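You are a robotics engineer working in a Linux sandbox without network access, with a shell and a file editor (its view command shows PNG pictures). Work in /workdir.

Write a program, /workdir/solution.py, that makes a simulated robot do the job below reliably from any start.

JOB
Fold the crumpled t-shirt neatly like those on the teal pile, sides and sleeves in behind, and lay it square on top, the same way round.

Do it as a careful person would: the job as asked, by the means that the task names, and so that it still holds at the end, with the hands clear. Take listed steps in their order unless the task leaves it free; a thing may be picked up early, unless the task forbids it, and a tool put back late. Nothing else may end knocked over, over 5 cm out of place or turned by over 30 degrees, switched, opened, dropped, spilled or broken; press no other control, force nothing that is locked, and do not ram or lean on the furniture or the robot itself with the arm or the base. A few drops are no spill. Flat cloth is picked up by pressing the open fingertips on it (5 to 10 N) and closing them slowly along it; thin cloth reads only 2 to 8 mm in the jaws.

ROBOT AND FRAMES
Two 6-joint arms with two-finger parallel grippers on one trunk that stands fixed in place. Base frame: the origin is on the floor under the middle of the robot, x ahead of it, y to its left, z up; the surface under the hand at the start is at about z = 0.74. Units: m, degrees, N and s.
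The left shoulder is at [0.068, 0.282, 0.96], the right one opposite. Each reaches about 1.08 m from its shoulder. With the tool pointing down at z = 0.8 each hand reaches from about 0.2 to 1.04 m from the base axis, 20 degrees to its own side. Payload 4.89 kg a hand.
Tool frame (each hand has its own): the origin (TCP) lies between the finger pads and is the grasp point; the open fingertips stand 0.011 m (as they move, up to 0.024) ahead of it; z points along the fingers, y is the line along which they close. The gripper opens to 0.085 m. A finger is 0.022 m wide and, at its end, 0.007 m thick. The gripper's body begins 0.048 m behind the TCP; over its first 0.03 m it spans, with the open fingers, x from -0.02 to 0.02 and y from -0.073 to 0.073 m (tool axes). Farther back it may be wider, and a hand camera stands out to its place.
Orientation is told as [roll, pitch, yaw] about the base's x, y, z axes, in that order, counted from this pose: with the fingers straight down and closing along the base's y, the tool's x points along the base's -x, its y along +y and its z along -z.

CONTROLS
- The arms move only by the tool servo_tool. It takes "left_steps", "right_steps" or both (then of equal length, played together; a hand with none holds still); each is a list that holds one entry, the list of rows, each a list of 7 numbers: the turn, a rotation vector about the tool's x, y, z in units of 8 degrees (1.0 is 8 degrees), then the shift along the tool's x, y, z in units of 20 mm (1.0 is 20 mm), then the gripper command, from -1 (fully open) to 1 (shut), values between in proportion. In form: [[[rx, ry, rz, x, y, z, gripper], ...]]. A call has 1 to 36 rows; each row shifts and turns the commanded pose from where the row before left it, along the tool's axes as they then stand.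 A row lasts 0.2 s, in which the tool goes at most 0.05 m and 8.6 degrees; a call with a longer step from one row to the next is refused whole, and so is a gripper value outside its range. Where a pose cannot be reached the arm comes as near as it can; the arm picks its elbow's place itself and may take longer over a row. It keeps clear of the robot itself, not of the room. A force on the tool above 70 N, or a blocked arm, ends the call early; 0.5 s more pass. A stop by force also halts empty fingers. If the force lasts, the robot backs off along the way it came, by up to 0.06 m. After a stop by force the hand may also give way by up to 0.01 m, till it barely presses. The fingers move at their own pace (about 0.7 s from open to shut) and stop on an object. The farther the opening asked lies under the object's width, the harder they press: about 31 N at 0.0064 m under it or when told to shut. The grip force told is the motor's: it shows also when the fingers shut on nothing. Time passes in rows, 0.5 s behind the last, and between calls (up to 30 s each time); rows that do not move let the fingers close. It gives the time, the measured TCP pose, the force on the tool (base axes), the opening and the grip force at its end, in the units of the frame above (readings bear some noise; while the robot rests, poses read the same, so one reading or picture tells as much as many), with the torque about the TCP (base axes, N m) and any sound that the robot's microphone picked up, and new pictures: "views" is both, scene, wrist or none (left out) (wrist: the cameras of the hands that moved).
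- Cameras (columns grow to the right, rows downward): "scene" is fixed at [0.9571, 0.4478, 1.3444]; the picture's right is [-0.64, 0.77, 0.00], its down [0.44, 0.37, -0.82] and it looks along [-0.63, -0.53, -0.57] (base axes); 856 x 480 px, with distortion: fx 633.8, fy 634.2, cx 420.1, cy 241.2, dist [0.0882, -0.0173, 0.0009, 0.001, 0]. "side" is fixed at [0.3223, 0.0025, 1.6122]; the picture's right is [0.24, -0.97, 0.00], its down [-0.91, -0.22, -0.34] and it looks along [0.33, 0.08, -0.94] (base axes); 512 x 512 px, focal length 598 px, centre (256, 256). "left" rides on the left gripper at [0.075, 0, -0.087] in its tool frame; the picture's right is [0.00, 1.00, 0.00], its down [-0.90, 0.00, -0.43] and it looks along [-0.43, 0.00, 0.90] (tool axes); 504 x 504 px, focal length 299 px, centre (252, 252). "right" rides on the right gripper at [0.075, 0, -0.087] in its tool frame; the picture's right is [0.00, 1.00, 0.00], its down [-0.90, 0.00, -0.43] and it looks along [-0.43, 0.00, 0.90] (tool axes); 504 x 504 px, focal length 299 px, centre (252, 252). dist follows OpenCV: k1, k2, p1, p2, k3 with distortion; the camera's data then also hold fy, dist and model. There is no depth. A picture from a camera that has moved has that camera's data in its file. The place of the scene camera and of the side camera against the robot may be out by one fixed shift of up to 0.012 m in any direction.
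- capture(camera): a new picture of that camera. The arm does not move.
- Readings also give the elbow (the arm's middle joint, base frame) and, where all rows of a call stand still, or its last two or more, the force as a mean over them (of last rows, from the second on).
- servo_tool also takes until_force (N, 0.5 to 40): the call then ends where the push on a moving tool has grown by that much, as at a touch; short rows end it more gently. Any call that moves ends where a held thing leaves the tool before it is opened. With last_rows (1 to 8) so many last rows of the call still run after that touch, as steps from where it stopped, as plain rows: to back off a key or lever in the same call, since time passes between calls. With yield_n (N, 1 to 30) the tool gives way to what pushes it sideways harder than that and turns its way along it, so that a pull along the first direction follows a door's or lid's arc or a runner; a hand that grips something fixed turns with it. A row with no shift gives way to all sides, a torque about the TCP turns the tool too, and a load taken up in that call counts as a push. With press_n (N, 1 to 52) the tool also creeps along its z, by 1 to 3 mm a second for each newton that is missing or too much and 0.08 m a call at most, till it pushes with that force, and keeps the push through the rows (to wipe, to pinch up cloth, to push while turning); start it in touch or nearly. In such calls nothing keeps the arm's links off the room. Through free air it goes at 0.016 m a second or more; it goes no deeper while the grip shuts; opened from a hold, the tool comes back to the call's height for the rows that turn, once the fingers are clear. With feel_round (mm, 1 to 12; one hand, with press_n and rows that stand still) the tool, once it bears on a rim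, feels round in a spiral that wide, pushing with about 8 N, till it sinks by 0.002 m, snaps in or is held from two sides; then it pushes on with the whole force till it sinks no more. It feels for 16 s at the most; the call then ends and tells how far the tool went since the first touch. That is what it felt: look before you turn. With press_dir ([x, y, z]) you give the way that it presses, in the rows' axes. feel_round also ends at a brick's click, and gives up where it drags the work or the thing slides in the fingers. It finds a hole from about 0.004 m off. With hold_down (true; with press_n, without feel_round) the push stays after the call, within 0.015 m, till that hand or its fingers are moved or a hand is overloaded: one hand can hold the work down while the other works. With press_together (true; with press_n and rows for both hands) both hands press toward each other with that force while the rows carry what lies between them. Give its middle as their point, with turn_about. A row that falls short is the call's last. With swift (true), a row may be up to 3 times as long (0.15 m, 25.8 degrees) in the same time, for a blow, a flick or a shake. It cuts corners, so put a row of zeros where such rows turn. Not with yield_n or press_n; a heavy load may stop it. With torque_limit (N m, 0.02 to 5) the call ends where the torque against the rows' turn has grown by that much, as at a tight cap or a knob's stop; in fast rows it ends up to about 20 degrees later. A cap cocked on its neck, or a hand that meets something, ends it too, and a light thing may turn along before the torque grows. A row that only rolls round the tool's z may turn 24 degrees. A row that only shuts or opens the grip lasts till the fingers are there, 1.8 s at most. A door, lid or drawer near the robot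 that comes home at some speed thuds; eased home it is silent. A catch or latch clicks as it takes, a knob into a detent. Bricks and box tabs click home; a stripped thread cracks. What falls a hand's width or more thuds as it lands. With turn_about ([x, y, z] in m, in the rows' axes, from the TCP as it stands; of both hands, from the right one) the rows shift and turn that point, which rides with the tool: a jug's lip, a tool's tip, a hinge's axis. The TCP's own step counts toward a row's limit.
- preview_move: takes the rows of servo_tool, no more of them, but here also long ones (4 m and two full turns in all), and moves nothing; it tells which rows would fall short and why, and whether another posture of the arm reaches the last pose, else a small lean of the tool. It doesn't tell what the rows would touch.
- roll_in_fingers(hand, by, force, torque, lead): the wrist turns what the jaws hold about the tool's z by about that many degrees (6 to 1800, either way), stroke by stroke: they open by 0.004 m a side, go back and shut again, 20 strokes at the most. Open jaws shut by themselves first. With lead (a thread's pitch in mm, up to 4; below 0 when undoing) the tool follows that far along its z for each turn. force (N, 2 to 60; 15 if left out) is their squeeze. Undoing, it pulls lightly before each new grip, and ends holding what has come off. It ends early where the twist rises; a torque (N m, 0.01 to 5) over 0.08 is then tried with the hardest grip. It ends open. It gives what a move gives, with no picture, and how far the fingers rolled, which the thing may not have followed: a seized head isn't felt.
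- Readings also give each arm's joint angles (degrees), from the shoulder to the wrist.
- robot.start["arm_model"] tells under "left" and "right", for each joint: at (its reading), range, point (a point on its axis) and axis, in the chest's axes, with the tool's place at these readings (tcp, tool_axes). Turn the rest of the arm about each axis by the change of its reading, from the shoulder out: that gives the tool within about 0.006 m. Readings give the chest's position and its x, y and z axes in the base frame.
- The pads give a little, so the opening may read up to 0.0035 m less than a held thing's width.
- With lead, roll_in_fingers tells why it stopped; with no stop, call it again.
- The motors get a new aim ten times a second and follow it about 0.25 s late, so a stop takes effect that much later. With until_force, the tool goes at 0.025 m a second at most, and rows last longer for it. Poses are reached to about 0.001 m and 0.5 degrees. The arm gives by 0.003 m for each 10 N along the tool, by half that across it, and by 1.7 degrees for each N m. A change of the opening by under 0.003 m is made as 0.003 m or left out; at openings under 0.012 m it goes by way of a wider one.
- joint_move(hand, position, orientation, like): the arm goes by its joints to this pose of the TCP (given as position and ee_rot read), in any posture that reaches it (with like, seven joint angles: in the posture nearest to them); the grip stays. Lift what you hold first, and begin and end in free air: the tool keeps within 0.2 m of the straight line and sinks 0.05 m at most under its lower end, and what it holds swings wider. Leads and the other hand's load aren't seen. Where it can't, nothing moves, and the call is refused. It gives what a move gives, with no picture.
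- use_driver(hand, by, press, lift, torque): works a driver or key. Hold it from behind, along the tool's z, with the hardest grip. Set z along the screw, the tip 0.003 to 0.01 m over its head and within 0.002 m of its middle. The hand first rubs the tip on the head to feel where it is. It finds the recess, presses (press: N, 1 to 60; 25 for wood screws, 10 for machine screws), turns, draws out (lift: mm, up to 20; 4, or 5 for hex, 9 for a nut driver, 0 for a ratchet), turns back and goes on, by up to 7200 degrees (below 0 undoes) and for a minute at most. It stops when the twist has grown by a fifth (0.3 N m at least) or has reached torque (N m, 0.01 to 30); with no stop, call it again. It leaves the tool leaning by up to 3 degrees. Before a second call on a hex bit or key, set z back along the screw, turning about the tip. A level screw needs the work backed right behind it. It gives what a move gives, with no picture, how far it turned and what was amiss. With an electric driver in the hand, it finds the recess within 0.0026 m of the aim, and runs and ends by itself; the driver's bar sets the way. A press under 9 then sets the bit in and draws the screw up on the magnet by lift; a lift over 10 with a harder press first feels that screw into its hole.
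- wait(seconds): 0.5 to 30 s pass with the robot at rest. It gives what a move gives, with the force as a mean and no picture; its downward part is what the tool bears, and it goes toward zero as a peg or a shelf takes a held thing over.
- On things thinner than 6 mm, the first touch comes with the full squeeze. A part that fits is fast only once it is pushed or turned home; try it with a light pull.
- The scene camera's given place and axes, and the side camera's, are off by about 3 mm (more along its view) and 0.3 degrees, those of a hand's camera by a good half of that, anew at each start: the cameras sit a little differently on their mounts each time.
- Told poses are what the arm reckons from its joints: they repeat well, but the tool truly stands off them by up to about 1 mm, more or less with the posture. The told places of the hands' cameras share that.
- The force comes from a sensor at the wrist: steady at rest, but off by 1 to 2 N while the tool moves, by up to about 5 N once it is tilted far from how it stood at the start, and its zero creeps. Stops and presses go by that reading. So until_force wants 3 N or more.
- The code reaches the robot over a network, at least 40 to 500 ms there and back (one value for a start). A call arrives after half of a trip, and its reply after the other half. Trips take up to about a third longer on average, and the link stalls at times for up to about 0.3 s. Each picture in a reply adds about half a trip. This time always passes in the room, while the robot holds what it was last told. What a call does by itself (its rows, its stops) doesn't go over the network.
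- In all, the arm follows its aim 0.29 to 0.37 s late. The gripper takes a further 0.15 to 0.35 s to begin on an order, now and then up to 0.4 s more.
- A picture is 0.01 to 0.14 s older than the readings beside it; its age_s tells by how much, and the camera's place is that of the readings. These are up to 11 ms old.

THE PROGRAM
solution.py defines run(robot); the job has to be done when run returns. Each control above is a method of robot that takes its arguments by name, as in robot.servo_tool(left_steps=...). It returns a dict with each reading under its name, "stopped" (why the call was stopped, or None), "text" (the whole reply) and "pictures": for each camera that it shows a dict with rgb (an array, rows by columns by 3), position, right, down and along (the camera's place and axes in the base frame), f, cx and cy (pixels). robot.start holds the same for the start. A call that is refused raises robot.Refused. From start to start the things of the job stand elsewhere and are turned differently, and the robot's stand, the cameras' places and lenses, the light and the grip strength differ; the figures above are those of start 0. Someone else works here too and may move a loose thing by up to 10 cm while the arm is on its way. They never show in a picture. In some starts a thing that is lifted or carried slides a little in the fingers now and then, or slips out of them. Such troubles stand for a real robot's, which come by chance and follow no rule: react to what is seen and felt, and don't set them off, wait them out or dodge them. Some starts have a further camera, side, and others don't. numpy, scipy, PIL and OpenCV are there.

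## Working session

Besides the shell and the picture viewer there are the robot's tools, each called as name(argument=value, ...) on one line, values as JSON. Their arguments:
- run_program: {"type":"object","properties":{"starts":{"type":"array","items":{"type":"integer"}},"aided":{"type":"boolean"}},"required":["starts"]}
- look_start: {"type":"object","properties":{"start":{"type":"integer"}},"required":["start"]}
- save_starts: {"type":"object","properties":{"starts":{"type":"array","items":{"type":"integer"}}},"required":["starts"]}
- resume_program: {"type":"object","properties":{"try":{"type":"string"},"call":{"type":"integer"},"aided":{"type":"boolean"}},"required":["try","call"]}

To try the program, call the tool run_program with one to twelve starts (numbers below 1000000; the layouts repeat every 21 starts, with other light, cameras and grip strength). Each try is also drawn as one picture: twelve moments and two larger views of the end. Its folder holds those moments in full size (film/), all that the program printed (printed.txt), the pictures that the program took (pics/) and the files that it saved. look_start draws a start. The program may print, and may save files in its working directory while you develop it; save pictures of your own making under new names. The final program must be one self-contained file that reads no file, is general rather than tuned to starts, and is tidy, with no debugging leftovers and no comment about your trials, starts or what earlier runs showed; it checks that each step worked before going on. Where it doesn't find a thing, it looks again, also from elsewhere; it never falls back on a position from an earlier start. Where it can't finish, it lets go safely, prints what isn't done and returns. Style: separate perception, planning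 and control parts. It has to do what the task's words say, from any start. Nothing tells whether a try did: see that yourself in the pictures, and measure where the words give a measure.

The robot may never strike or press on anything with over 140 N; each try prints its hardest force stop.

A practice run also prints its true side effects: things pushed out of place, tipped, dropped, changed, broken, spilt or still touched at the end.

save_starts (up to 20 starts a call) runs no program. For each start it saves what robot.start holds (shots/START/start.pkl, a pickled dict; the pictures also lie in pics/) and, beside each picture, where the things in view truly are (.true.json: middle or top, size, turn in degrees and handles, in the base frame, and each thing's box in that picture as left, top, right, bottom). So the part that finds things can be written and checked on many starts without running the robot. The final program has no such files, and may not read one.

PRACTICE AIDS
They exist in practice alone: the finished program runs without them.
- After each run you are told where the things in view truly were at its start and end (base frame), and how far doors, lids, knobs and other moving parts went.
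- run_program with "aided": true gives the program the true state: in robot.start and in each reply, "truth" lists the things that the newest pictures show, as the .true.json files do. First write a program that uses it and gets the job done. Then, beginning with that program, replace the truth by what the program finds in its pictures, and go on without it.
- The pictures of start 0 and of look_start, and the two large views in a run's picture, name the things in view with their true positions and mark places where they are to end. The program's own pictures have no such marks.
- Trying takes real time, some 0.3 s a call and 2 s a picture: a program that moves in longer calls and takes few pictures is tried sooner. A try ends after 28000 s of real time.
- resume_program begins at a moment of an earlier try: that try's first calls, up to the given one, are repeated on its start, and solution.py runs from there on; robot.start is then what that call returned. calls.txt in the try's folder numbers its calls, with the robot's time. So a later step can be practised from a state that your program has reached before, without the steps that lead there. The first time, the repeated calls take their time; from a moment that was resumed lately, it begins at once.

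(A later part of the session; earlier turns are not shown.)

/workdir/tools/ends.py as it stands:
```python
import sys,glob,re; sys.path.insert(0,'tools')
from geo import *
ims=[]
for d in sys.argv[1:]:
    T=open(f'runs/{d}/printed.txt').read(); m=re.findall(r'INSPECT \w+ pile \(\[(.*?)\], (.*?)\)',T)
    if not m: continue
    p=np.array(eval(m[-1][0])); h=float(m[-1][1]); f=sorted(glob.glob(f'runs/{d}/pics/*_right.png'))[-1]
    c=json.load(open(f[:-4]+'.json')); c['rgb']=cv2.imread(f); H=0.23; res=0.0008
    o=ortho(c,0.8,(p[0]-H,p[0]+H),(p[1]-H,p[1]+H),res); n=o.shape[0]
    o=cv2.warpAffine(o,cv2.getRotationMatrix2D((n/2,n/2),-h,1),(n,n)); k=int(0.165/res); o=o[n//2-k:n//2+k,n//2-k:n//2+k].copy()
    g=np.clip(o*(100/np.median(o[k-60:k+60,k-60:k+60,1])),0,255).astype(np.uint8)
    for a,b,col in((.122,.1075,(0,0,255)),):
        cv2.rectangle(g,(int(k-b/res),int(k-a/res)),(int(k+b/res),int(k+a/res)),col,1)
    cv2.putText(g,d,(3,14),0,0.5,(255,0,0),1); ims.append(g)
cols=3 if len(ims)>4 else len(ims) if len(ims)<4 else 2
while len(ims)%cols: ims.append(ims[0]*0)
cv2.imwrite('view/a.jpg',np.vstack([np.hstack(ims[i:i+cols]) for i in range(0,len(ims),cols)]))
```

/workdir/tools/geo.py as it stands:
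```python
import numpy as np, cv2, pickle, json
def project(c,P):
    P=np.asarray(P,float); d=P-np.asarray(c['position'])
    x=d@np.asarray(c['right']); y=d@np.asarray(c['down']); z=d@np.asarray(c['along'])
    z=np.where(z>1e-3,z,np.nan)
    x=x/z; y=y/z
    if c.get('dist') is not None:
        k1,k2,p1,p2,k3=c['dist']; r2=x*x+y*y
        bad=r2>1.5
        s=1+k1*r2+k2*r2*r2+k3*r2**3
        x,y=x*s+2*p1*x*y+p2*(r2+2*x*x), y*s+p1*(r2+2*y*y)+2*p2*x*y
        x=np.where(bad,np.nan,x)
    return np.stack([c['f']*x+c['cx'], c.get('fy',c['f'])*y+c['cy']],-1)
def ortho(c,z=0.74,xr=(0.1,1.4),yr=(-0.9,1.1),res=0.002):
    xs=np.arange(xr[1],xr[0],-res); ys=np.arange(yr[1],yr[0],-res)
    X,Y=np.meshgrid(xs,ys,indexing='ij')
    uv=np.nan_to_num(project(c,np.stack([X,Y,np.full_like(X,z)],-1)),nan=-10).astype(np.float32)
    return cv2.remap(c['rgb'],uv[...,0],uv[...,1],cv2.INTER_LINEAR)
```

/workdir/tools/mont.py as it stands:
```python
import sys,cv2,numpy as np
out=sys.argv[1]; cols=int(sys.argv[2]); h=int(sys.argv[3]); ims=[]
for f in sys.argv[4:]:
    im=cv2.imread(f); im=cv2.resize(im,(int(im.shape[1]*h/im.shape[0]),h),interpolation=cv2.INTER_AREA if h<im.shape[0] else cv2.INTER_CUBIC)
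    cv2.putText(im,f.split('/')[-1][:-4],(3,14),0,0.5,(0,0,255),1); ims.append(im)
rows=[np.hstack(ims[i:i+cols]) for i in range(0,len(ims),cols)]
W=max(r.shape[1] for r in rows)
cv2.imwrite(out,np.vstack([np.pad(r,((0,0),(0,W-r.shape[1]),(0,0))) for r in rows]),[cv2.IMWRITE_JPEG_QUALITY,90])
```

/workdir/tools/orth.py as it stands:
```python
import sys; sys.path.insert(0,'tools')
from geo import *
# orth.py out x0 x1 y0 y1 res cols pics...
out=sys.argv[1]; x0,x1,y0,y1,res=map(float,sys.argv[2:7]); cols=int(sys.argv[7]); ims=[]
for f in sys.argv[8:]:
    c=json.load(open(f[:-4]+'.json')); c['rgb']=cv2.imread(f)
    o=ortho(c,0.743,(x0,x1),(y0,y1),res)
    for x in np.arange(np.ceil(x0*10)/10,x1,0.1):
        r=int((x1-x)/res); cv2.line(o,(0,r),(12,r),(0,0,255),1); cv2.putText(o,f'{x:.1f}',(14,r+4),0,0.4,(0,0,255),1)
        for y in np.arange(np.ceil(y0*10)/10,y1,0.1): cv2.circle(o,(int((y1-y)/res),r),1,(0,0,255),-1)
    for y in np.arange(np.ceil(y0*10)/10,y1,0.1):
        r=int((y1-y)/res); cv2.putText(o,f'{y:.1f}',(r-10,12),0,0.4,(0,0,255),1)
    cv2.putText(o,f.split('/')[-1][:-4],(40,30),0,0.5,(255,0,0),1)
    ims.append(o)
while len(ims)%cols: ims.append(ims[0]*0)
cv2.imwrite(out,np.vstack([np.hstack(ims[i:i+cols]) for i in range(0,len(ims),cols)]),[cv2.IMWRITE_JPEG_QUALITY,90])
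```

```bash
cd /workdir; python3 tools/ends.py 018_start13 019_start4; ls runs/018_start13/pics runs/019_start4/pics | grep png | tr '\n' ' '; python3 tools/mont.py view/b.jpg 4 380 $(ls runs/018_start13/pics/*_{left,right}.png | sort | sed -n 5,8p) $(ls runs/019_start4/pics/*_{left,right}.png | sort | sed -n 5,8p); python3 tools/mont.py view/c.jpg 2 400 $(ls runs/018_start13/pics/*_scene.png | sort | tail -4)
```

```text
057_left.png 057_right.png 059_left.png 059_right.png 063_scene.png 064_left.png 064_right.png 065_scene.png 066_left.png 066_right.png 067_scene.png 069_scene.png 071_left.png 071_right.png 072_scene.png 059_left.png 059_right.png 061_left.png 061_right.png 065_scene.png 066_left.png 066_right.png 067_scene.png 068_left.png 068_right.png 069_scene.png 071_scene.png 073_left.png 073_right.png 074_scene.png 
```

View /workdir/view/a.jpg

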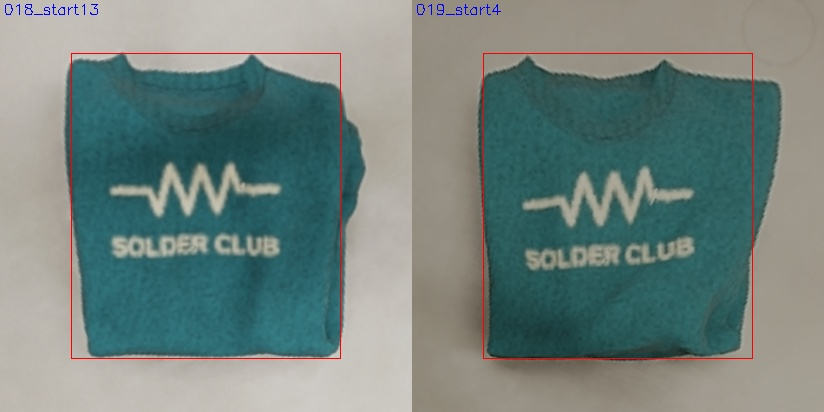

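View /workdir/view/b.jpg

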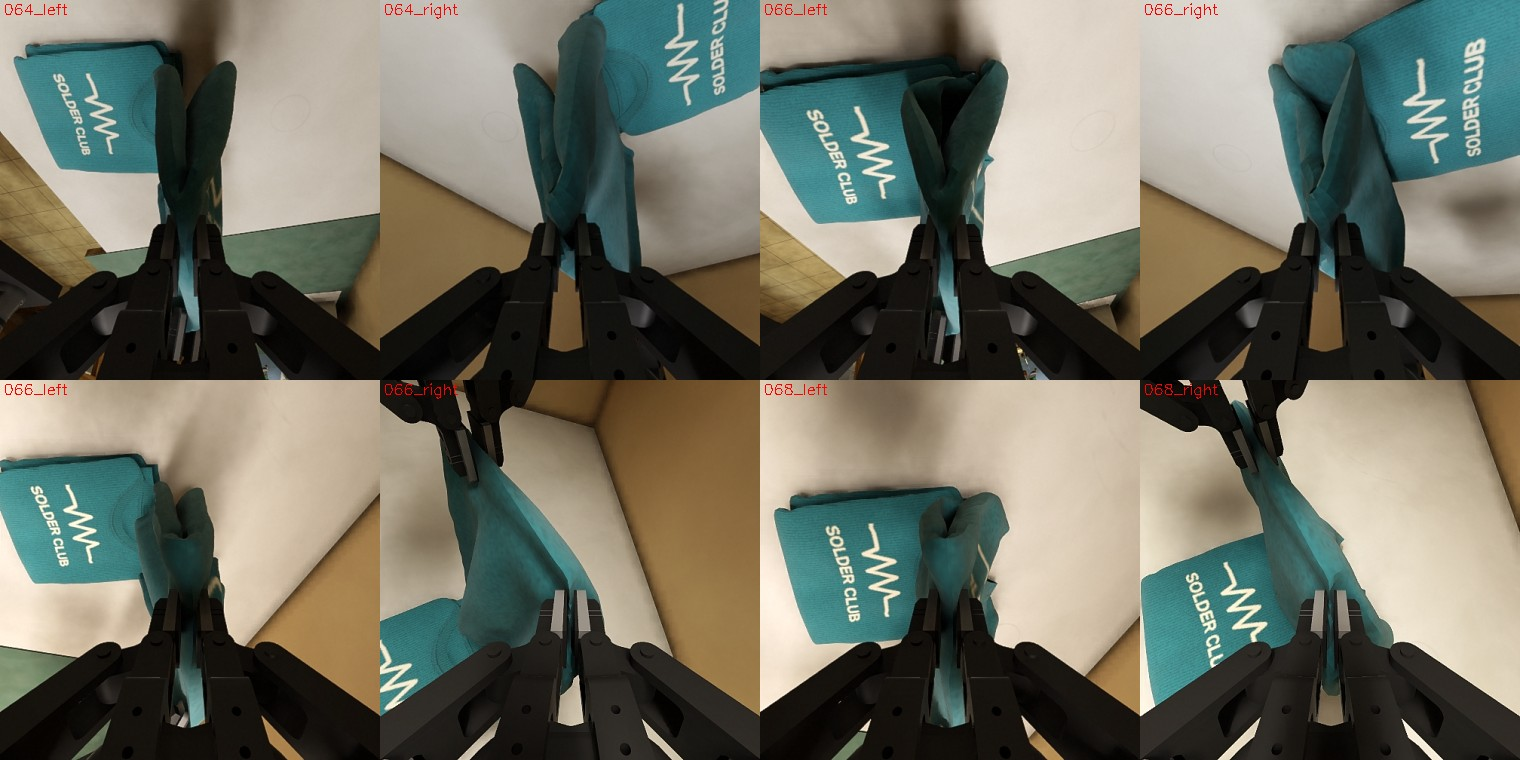

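View /workdir/view/c.jpg

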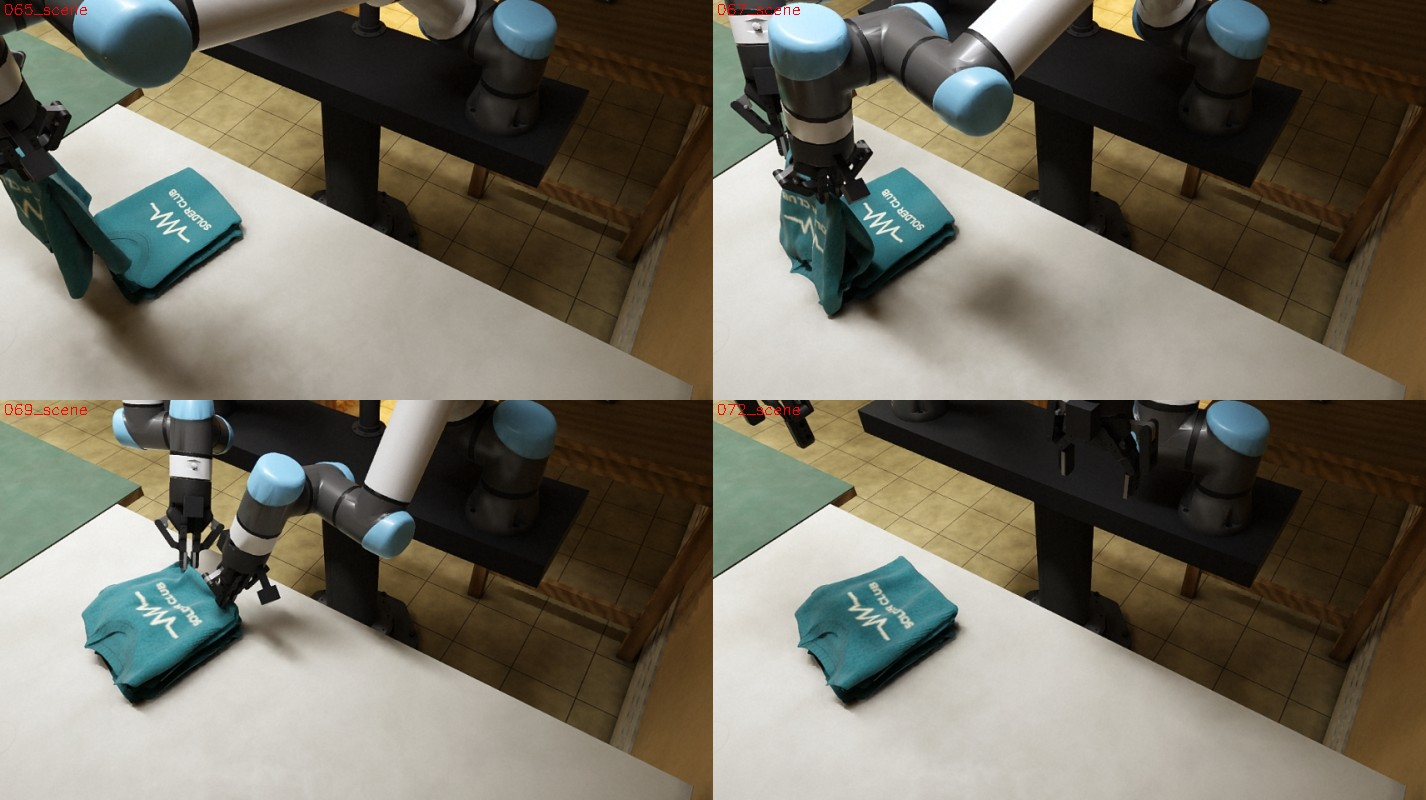

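```bash
cd /workdir; python3 tools/t13.py 17 6 4 8 13; grep -h 'tuck' runs/017_start{4,6}/printed.txt | grep '^\[' | cut -c1-190 | head -32
```

```text
layout 17 (0.53, 0.7, 0.05, -3, 0.93)
    -5 (0.545,0.310)    0 yaw   0 ln 16 d0.95 |    0 yaw   0 ln 12 d0.79 |    5 yaw 180 ln 45 d0.98 |    1 yaw   0 ln 59 d1.04 |    0 yaw   0 ln 17 d0.83
     0 (0.535,0.295)    0 yaw   0 ln 16 d0.95 |    0 yaw   0 ln 12 d0.78 |    3 yaw 180 ln 38 d0.96 |    2 yaw   0 ln 70 d1.02 |    0 yaw   0 ln 12 d0.81
     5 (0.580,0.295)    3 yaw-180 ln 45 d1.00 |    0 yaw   0 ln  0 d0.82 |    3 yaw 180 ln 38 d0.98 |    1 yaw   0 ln 54 d1.03 |    0 yaw   0 ln 12 d0.85
    10 (0.590,0.295)    5 yaw-205 ln 38 d1.03 |    0 yaw   0 ln  0 d0.84 |    3 yaw 180 ln 45 d0.98 |    1 yaw   0 ln 49 d1.03 |    0 yaw   0 ln  0 d0.86
    15 (0.580,0.295)    5 yaw-205 ln 45 d1.04 |    0 yaw   0 ln  0 d0.84 |    9 yaw  25 ln 38 d0.97 |    1 yaw   0 ln 48 d1.02 |    0 yaw   0 ln  0 d0.86
    20 (0.585,0.290)   23 yaw-205 ln 45 d1.05 |    0 yaw   0 ln  0 d0.85 |    3 yaw  25 ln 30 d0.96 |    1 yaw   0 ln 48 d1.00 |    0 yaw   0 ln  0 d0.87
    25 (0.595,0.285)   48 yaw -25 ln 45 d1.07 |    0 yaw   0 ln  0 d0.86 |    1 yaw   0 ln 30 d0.95 |    2 yaw   0 ln 70 d0.99 |    0 yaw   0 ln  0 d0.87
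    30 (0.610,0.280)   77 yaw -25 ln 45 d1.09 |    0 yaw   0 ln  0 d0.88 |    1 yaw   0 ln 24 d0.95 |    1 yaw   0 ln 44 d0.99 |    0 yaw   0 ln  6 d0.89
layout 6 (0.48, 0.8, 0.08, 18, 0.98)
    -5 (0.495,0.380)    0 yaw   0 ln 16 d0.97 |    0 yaw   0 ln  6 d0.82 |    5 yaw 205 ln 38 d1.01 |    2 yaw   0 ln 76 d1.08 |    0 yaw   0 ln 24 d0.86
     0 (0.485,0.350)    0 yaw   0 ln 16 d0.96 |    0 yaw   0 ln  0 d0.80 |    3 yaw  25 ln 24 d0.98 |    2 yaw   0 ln 75 d1.04 |    0 yaw   0 ln 22 d0.83
     5 (0.500,0.325)    2 yaw -25 ln 16 d0.97 |    0 yaw   0 ln  0 d0.79 |    1 yaw   0 ln 24 d0.96 |    2 yaw   0 ln 70 d1.02 |    0 yaw   0 ln 17 d0.82
    10 (0.520,0.295)    3 yaw-180 ln 38 d0.98 |    0 yaw   0 ln 18 d0.79 |    0 yaw   0 ln 16 d0.94 |    1 yaw   0 ln 48 d0.99 |    0 yaw   0 ln 12 d0.82
    15 (0.525,0.260)    3 yaw-180 ln 38 d0.97 |    0 yaw   0 ln  0 d0.77 |    0 yaw   0 ln  0 d0.91 |    1 yaw   0 ln 59 d0.96 |    0 yaw   0 ln 12 d0.80
    20 (0.550,0.250)    5 yaw-205 ln 38 d1.00 |    0 yaw   0 ln  0 d0.79 |    0 yaw   0 ln  0 d0.91 |    1 yaw   0 ln 38 d0.95 |    0 yaw   0 ln  0 d0.81
    25 (0.545,0.245)    5 yaw-205 ln 38 d1.00 |    0 yaw   0 ln  0 d0.80 |    0 yaw   0 ln  0 d0.89 |    1 yaw   0 ln 34 d0.93 |    0 yaw   0 ln  0 d0.81
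    30 (0.560,0.240)   14 yaw-205 ln 45 d1.02 |    0 yaw   0 ln  0 d0.81 |    0 yaw   0 ln  0 d0.89 |    0 yaw   0 ln 27 d0.93 |    0 yaw   0 ln  0 d0.82
layout 4 (0.53, 0.82, 0.04, 27, 0.93)
    -5 (0.545,0.355)    3 yaw-180 ln 38 d0.98 |    0 yaw   0 ln 17 d0.83 |    7 yaw 205 ln 45 d1.01 |    2 yaw   0 ln 76 d1.08 |    0 yaw   0 ln 27 d0.86
     0 (0.545,0.320)    2 yaw -25 ln 16 d0.98 |    0 yaw   0 ln 12 d0.81 |    3 yaw 180 ln 45 d0.98 |    1 yaw   0 ln 59 d1.04 |    0 yaw   0 ln 13 d0.84
     5 (0.580,0.290)    3 yaw-180 ln 45 d1.00 |    0 yaw   0 ln  0 d0.82 |    3 yaw 180 ln 38 d0.97 |    1 yaw   0 ln 54 d1.03 |    0 yaw   0 ln 12 d0.84
    10 (0.595,0.275)    5 yaw-205 ln 38 d1.02 |    0 yaw   0 ln  0 d0.82 |    3 yaw 180 ln 45 d0.96 |    1 yaw   0 ln 44 d1.01 |    0 yaw   0 ln  0 d0.85
    15 (0.575,0.245)    5 yaw-205 ln 38 d1.00 |    0 yaw   0 ln  0 d0.80 |    3 yaw  25 ln 30 d0.92 |    1 yaw   0 ln 48 d0.97 |    0 yaw   0 ln  0 d0.82
    20 (0.585,0.225)    5 yaw-205 ln 38 d1.01 |    0 yaw   0 ln  0 d0.80 |    0 yaw   0 ln  0 d0.91 |    1 yaw   0 ln 47 d0.95 |    0 yaw   0 ln  0 d0.82
    25 (0.595,0.205)    5 yaw-205 ln 45 d1.01 |    0 yaw   0 ln  0 d0.80 |    0 yaw   0 ln  0 d0.89 |    0 yaw   0 ln 27 d0.92 |    0 yaw   0 ln  0 d0.82
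    30 (0.610,0.205)   34 yaw-205 ln 45 d1.03 |    0 yaw   0 ln  0 d0.83 |    0 yaw   0 ln  0 d0.89 |    0 yaw   0 ln 32 d0.92 |    0 yaw   0 ln  0 d0.83
layout 8 (0.58, 0.87, -0.07, -7, 0.8)
    -5 (0.600,0.220)    0 yaw   0 ln 16 d0.94 |    0 yaw   0 ln  0 d0.76 |    4 yaw 180 ln 45 d0.93 |    1 yaw   0 ln 36 d0.99 |    0 yaw   0 ln  0 d0.79
     0 (0.595,0.185)    0 yaw   0 ln  8 d0.93 |    0 yaw   0 ln  0 d0.74 |    2 yaw -25 ln  8 d0.90 |    0 yaw   0 ln 30 d0.95 |    0 yaw   0 ln  0 d0.77
     5 (0.600,0.170)    0 yaw   0 ln 16 d0.94 |    0 yaw   0 ln  0 d0.75 |    4 yaw -25 ln 16 d0.89 |    1 yaw   0 ln 36 d0.94 |    0 yaw   0 ln  0 d0.77
    10 (0.625,0.150)    2 yaw -25 ln 16 d0.97 |    0 yaw   0 ln  0 d0.76 |    0 yaw   0 ln  0 d0.88 |    0 yaw   0 ln 24 d0.93 |    0 yaw   0 ln  0 d0.78
    15 (0.625,0.155)    5 yaw-205 ln 38 d0.98 |    0 yaw   0 ln  0 d0.78 |    0 yaw   0 ln  8 d0.88 |    0 yaw   0 ln 24 d0.92 |    0 yaw   0 ln  0 d0.79
    20 (0.635,0.150)    5 yaw-205 ln 38 d1.00 |    0 yaw   0 ln  0 d0.79 |    0 yaw   0 ln  0 d0.88 |    0 yaw   0 ln 24 d0.91 |    0 yaw   0 ln  0 d0.80
    25 (0.645,0.125)    5 yaw-205 ln 45 d1.00 |    0 yaw   0 ln  0 d0.79 |    0 yaw   0 ln  0 d0.86 |    0 yaw   0 ln 18 d0.89 |    0 yaw   0 ln  0 d0.80
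    30 (0.660,0.145)   46 yaw -25 ln 45 d1.04 |    0 yaw   0 ln  0 d0.83 |    0 yaw   0 ln  0 d0.87 |    0 yaw   0 ln 18 d0.90 |    0 yaw   0 ln  0 d0.83
layout 13 (0.42, 0.65, 0.01, -14, 0.88)
    -5 (0.465,0.285)    0 yaw   0 ln  8 d0.88 |    0 yaw   0 ln  0 d0.72 |    0 yaw   0 ln  8 d0.91 |    1 yaw   0 ln 65 d0.98 |    0 yaw   0 ln 13 d0.76
     0 (0.485,0.270)    0 yaw   0 ln  8 d0.90 |    0 yaw   0 ln  0 d0.73 |    0 yaw   0 ln  0 d0.91 |    1 yaw   0 ln 59 d0.97 |    0 yaw   0 ln 12 d0.76
     5 (0.475,0.260)    0 yaw   0 ln  8 d0.90 |    0 yaw   0 ln  0 d0.73 |    0 yaw   0 ln  0 d0.89 |    2 yaw   0 ln 73 d0.95 |    0 yaw   0 ln 12 d0.76
    10 (0.495,0.265)    0 yaw   0 ln 16 d0.94 |    0 yaw   0 ln  0 d0.75 |    0 yaw   0 ln  0 d0.90 |    1 yaw   0 ln 59 d0.96 |    0 yaw   0 ln 12 d0.78
    15 (0.465,0.245)    0 yaw   0 ln  8 d0.92 |    0 yaw   0 ln  0 d0.72 |    0 yaw   0 ln  0 d0.87 |    1 yaw   0 ln 43 d0.92 |    0 yaw   0 ln  0 d0.75
    20 (0.475,0.250)    1 yaw   0 ln 24 d0.94 |    0 yaw   0 ln  0 d0.74 |    0 yaw   0 ln  0 d0.87 |    1 yaw   0 ln 34 d0.92 |    0 yaw   0 ln  0 d0.77
    25 (0.485,0.240)    2 yaw -25 ln 16 d0.96 |    0 yaw   0 ln  0 d0.75 |    0 yaw   0 ln  0 d0.86 |    0 yaw   0 ln 32 d0.90 |    0 yaw   0 ln  0 d0.77
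    30 (0.500,0.265)    5 yaw-205 ln 38 d1.00 |    0 yaw   0 ln  0 d0.79 |    0 yaw   0 ln  0 d0.88 |    0 yaw   0 ln 27 d0.92 |    0 yaw   0 ln  0 d0.80
[28] work/tuck_right/grasp_side/grasp t=111.4 real=709 l [0.785, 0.347, 0.868] [0, 0, -3] F1 g40.3 | r [0.552, 0.367, 0.87] [0, -16, -4] F1 g40.0 
[29] work/tuck_right/grasp_side/grasp/pinch t=113.0 real=714 l [0.786, 0.346, 0.769] [0, 0, -4] F1 g40.3 | r [0.551, 0.367, 0.77] [0, -16, -4] F0 g40.0 
[30] work/tuck_right/grasp_side/grasp/pinch/press t=121.5 real=781 l [0.786, 0.346, 0.769] [0, 0, -4] F7 g3.7 | r [0.552, 0.368, 0.768] [0, -16, -4] F7 g3.1 
[31] work/tuck_right t=131.8 real=862 l [0.917, 0.533, 0.991] [-1, -6, 20] F1 g3.7 | r [0.55, 0.386, 0.989] [29, -15, 16] F1 g3.1 
[32] work/tuck_right t=134.9 real=886 l [1.001, 0.295, 0.778] [-6, -11, 20] F1 g3.7 | r [0.64, 0.161, 0.779] [0, 0, 20] F0 g3.1 
[33] work/tuck_right/release t=137.7 real=904 l [1.007, 0.272, 0.847] [-8, -16, 21] F1 g19.5 | r [0.649, 0.137, 0.849] [0, 0, 20] F0 g20.5 
[35] work/tuck_left/grasp_side/grasp t=144.9 real=915 l [0.931, 0.47, 0.868] [0, 0, 24] F1 g39.7 | r [0.572, 0.316, 0.868] [14, 1, 24] F1 g40.3 
[36] work/tuck_left/grasp_side/grasp/pinch t=146.4 real=919 l [0.932, 0.469, 0.768] [0, 0, 24] F1 g40.0 | r [0.569, 0.32, 0.768] [0, 0, 24] F0 g40.3 
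[37] work/tuck_left/grasp_side/grasp/pinch/press t=154.6 real=985 l [0.932, 0.468, 0.769] [0, 0, 24] F6 g3.7 | r [0.57, 0.321, 0.766] [0, 0, 24] F7 g3.7 
[38] work/tuck_left t=159.6 real=1027 l [0.934, 0.47, 0.776] [0, 0, 22] F1 g3.7 | r [0.572, 0.318, 0.775] [10, 7, 23] F1 g3.7 
[39] work/tuck_left/release t=162.2 real=1043 l [0.924, 0.493, 0.845] [0, 0, 22] F0 g19.5 | r [0.562, 0.339, 0.845] [13, 2, 23] F1 g20.5 
[28] work/tuck_right/grasp_side/grasp t=108.9 real=675 l [0.761, 0.372, 0.868] [0, 0, -6] F1 g40.4 | r [0.501, 0.401, 0.868] [5, -18, -6] F1 g40.4 
[29] work/tuck_right/grasp_side/grasp/pinch t=110.5 real=680 l [0.762, 0.372, 0.768] [0, 0, -6] F1 g40.8 | r [0.502, 0.403, 0.77] [0, -16, -6] F1 g40.4 
[30] work/tuck_right/grasp_side/grasp/pinch/press t=113.8 real=708 l [0.762, 0.372, 0.767] [0, 0, -6] F6 g4.0 | r [0.503, 0.404, 0.768] [0, -16, -6] F6 g3.6 
[31] work/tuck_right t=123.9 real=790 l [0.9, 0.529, 0.988] [0, 0, 10] F0 g4.0 | r [0.518, 0.441, 0.982] [47, -5, 8] F2 g3.6 
[32] work/tuck_right t=127.2 real=813 l [0.945, 0.28, 0.78] [0, 0, 10] F1 g4.0 | r [0.564, 0.21, 0.778] [9, 8, 11] F1 g3.2 
[33] work/tuck_right/release t=129.7 real=831 l [0.947, 0.256, 0.849] [-2, -6, 10] F1 g20.0 | r [0.569, 0.186, 0.847] [9, 8, 11] F1 g20.4 
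[60] work/tuck_right/grasp_side/grasp t=235.1 real=1495 l [0.749, 0.375, 0.867] [0, 0, -7] F1 g40.4 | r [0.501, 0.411, 0.871] [6, -26, -9] F1 g40.4 
[61] work/tuck_right/grasp_side/grasp/pinch t=236.6 real=1500 l [0.752, 0.376, 0.768] [0, 0, -7] F1 g40.4 | r [0.503, 0.412, 0.77] [0, -24, -7] F1 g40.4 
[62] work/tuck_right/grasp_side/grasp/pinch/press t=244.7 real=1558 l [0.751, 0.376, 0.767] [0, 0, -7] F7 g7.6 | r [0.504, 0.412, 0.768] [0, -24, -7] F7 g4.0 
[63] work/tuck_right t=256.1 real=1634 l [0.896, 0.544, 1.005] [0, 0, 10] F1 g3.6 | r [0.518, 0.457, 0.994] [49, 0, 10] F2 g3.6 
[64] work/tuck_right t=259.4 real=1657 l [0.943, 0.281, 0.778] [0, 0, 10] F1 g3.6 | r [0.564, 0.208, 0.779] [9, 8, 11] F0 g3.6 
[65] work/tuck_right/release t=262.8 real=1670 l [0.948, 0.256, 0.848] [0, 0, 10] F1 g19.6 | r [0.569, 0.183, 0.85] [9, 8, 10] F1 g19.6 
[92] work/tuck_right/grasp_side/grasp t=371.5 real=2281 l [0.742, 0.369, 0.868] [0, 0, -5] F1 g40.0 | r [0.505, 0.396, 0.868] [5, -18, -6] F1 g39.6 
[93] work/tuck_right/grasp_side/grasp/pinch t=373.1 real=2284 l [0.742, 0.37, 0.768] [0, 0, -5] F2 g40.0 | r [0.506, 0.399, 0.77] [0, -16, -6] F1 g39.6 
[94] work/tuck_right/grasp_side/grasp/pinch/press t=381.2 real=2344 l [0.742, 0.37, 0.766] [0, 0, -6] F7 g4.0 | r [0.507, 0.4, 0.768] [0, -16, -6] F6 g4.0 
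[95] work/tuck_right t=391.7 real=2406 l [0.897, 0.543, 1.003] [0, 0, 10] F1 g4.0 | r [0.519, 0.456, 0.994] [49, 1, 10] F2 g3.6 
[96] work/tuck_right t=395.2 real=2428 l [0.943, 0.28, 0.779] [0, 0, 10] F1 g4.0 | r [0.566, 0.208, 0.78] [9, 8, 11] F1 g3.2 
[97] work/tuck_right/release t=397.7 real=2439 l [0.948, 0.257, 0.849] [0, 0, 10] F1 g20.0 | r [0.57, 0.183, 0.849] [9, 8, 11] F0 g20.4 
```

```bash
cd /workdir; python3 tools/orth.py view/o.jpg 0.44 1.12 0.05 0.8 0.0015 3 $(ls runs/017_start6/pics/*_left.png | sed -n '6p;8p') $(ls runs/017_start4/pics/*_left.png | sed -n '7p;9p') $(ls runs/017_start17/pics/*_left.png | sed -n '7p;9p'); ls runs/017_start6/pics/*_left.png runs/017_start4/pics/*_left.png | tr '\n' ' '
```

```text
runs/017_start4/pics/000_left.png runs/017_start4/pics/001_left.png runs/017_start4/pics/002_left.png runs/017_start4/pics/004_left.png runs/017_start4/pics/026_left.png runs/017_start4/pics/028_left.png runs/017_start4/pics/040_left.png runs/017_start4/pics/042_left.png runs/017_start4/pics/050_left.png runs/017_start4/pics/052_left.png runs/017_start4/pics/058_left.png runs/017_start4/pics/060_left.png runs/017_start4/pics/064_left.png runs/017_start4/pics/068_left.png runs/017_start6/pics/000_left.png runs/017_start6/pics/001_left.png runs/017_start6/pics/002_left.png runs/017_start6/pics/004_left.png runs/017_start6/pics/027_left.png runs/017_start6/pics/029_left.png runs/017_start6/pics/040_left.png runs/017_start6/pics/042_left.png runs/017_start6/pics/050_left.png runs/017_start6/pics/052_left.png runs/017_start6/pics/073_left.png runs/017_start6/pics/074_left.png runs/017_start6/pics/084_left.png runs/017_start6/pics/085_left.png runs/017_start6/pics/093_left.png runs/017_start6/pics/094_left.png runs/017_start6/pics/113_left.png runs/017_start6/pics/114_left.png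 runs/017_start6/pics/124_left.png runs/017_start6/pics/125_left.png 
```

```bash
cd /workdir; python3 tools/orth.py view/o.jpg 0.44 1.12 0.05 0.8 0.0015 3 runs/017_start6/pics/{040,050}_left.png runs/017_start6/pics/093_left.png runs/017_start4/pics/{040,050,058}_left.png
```

```text
(no output)
```

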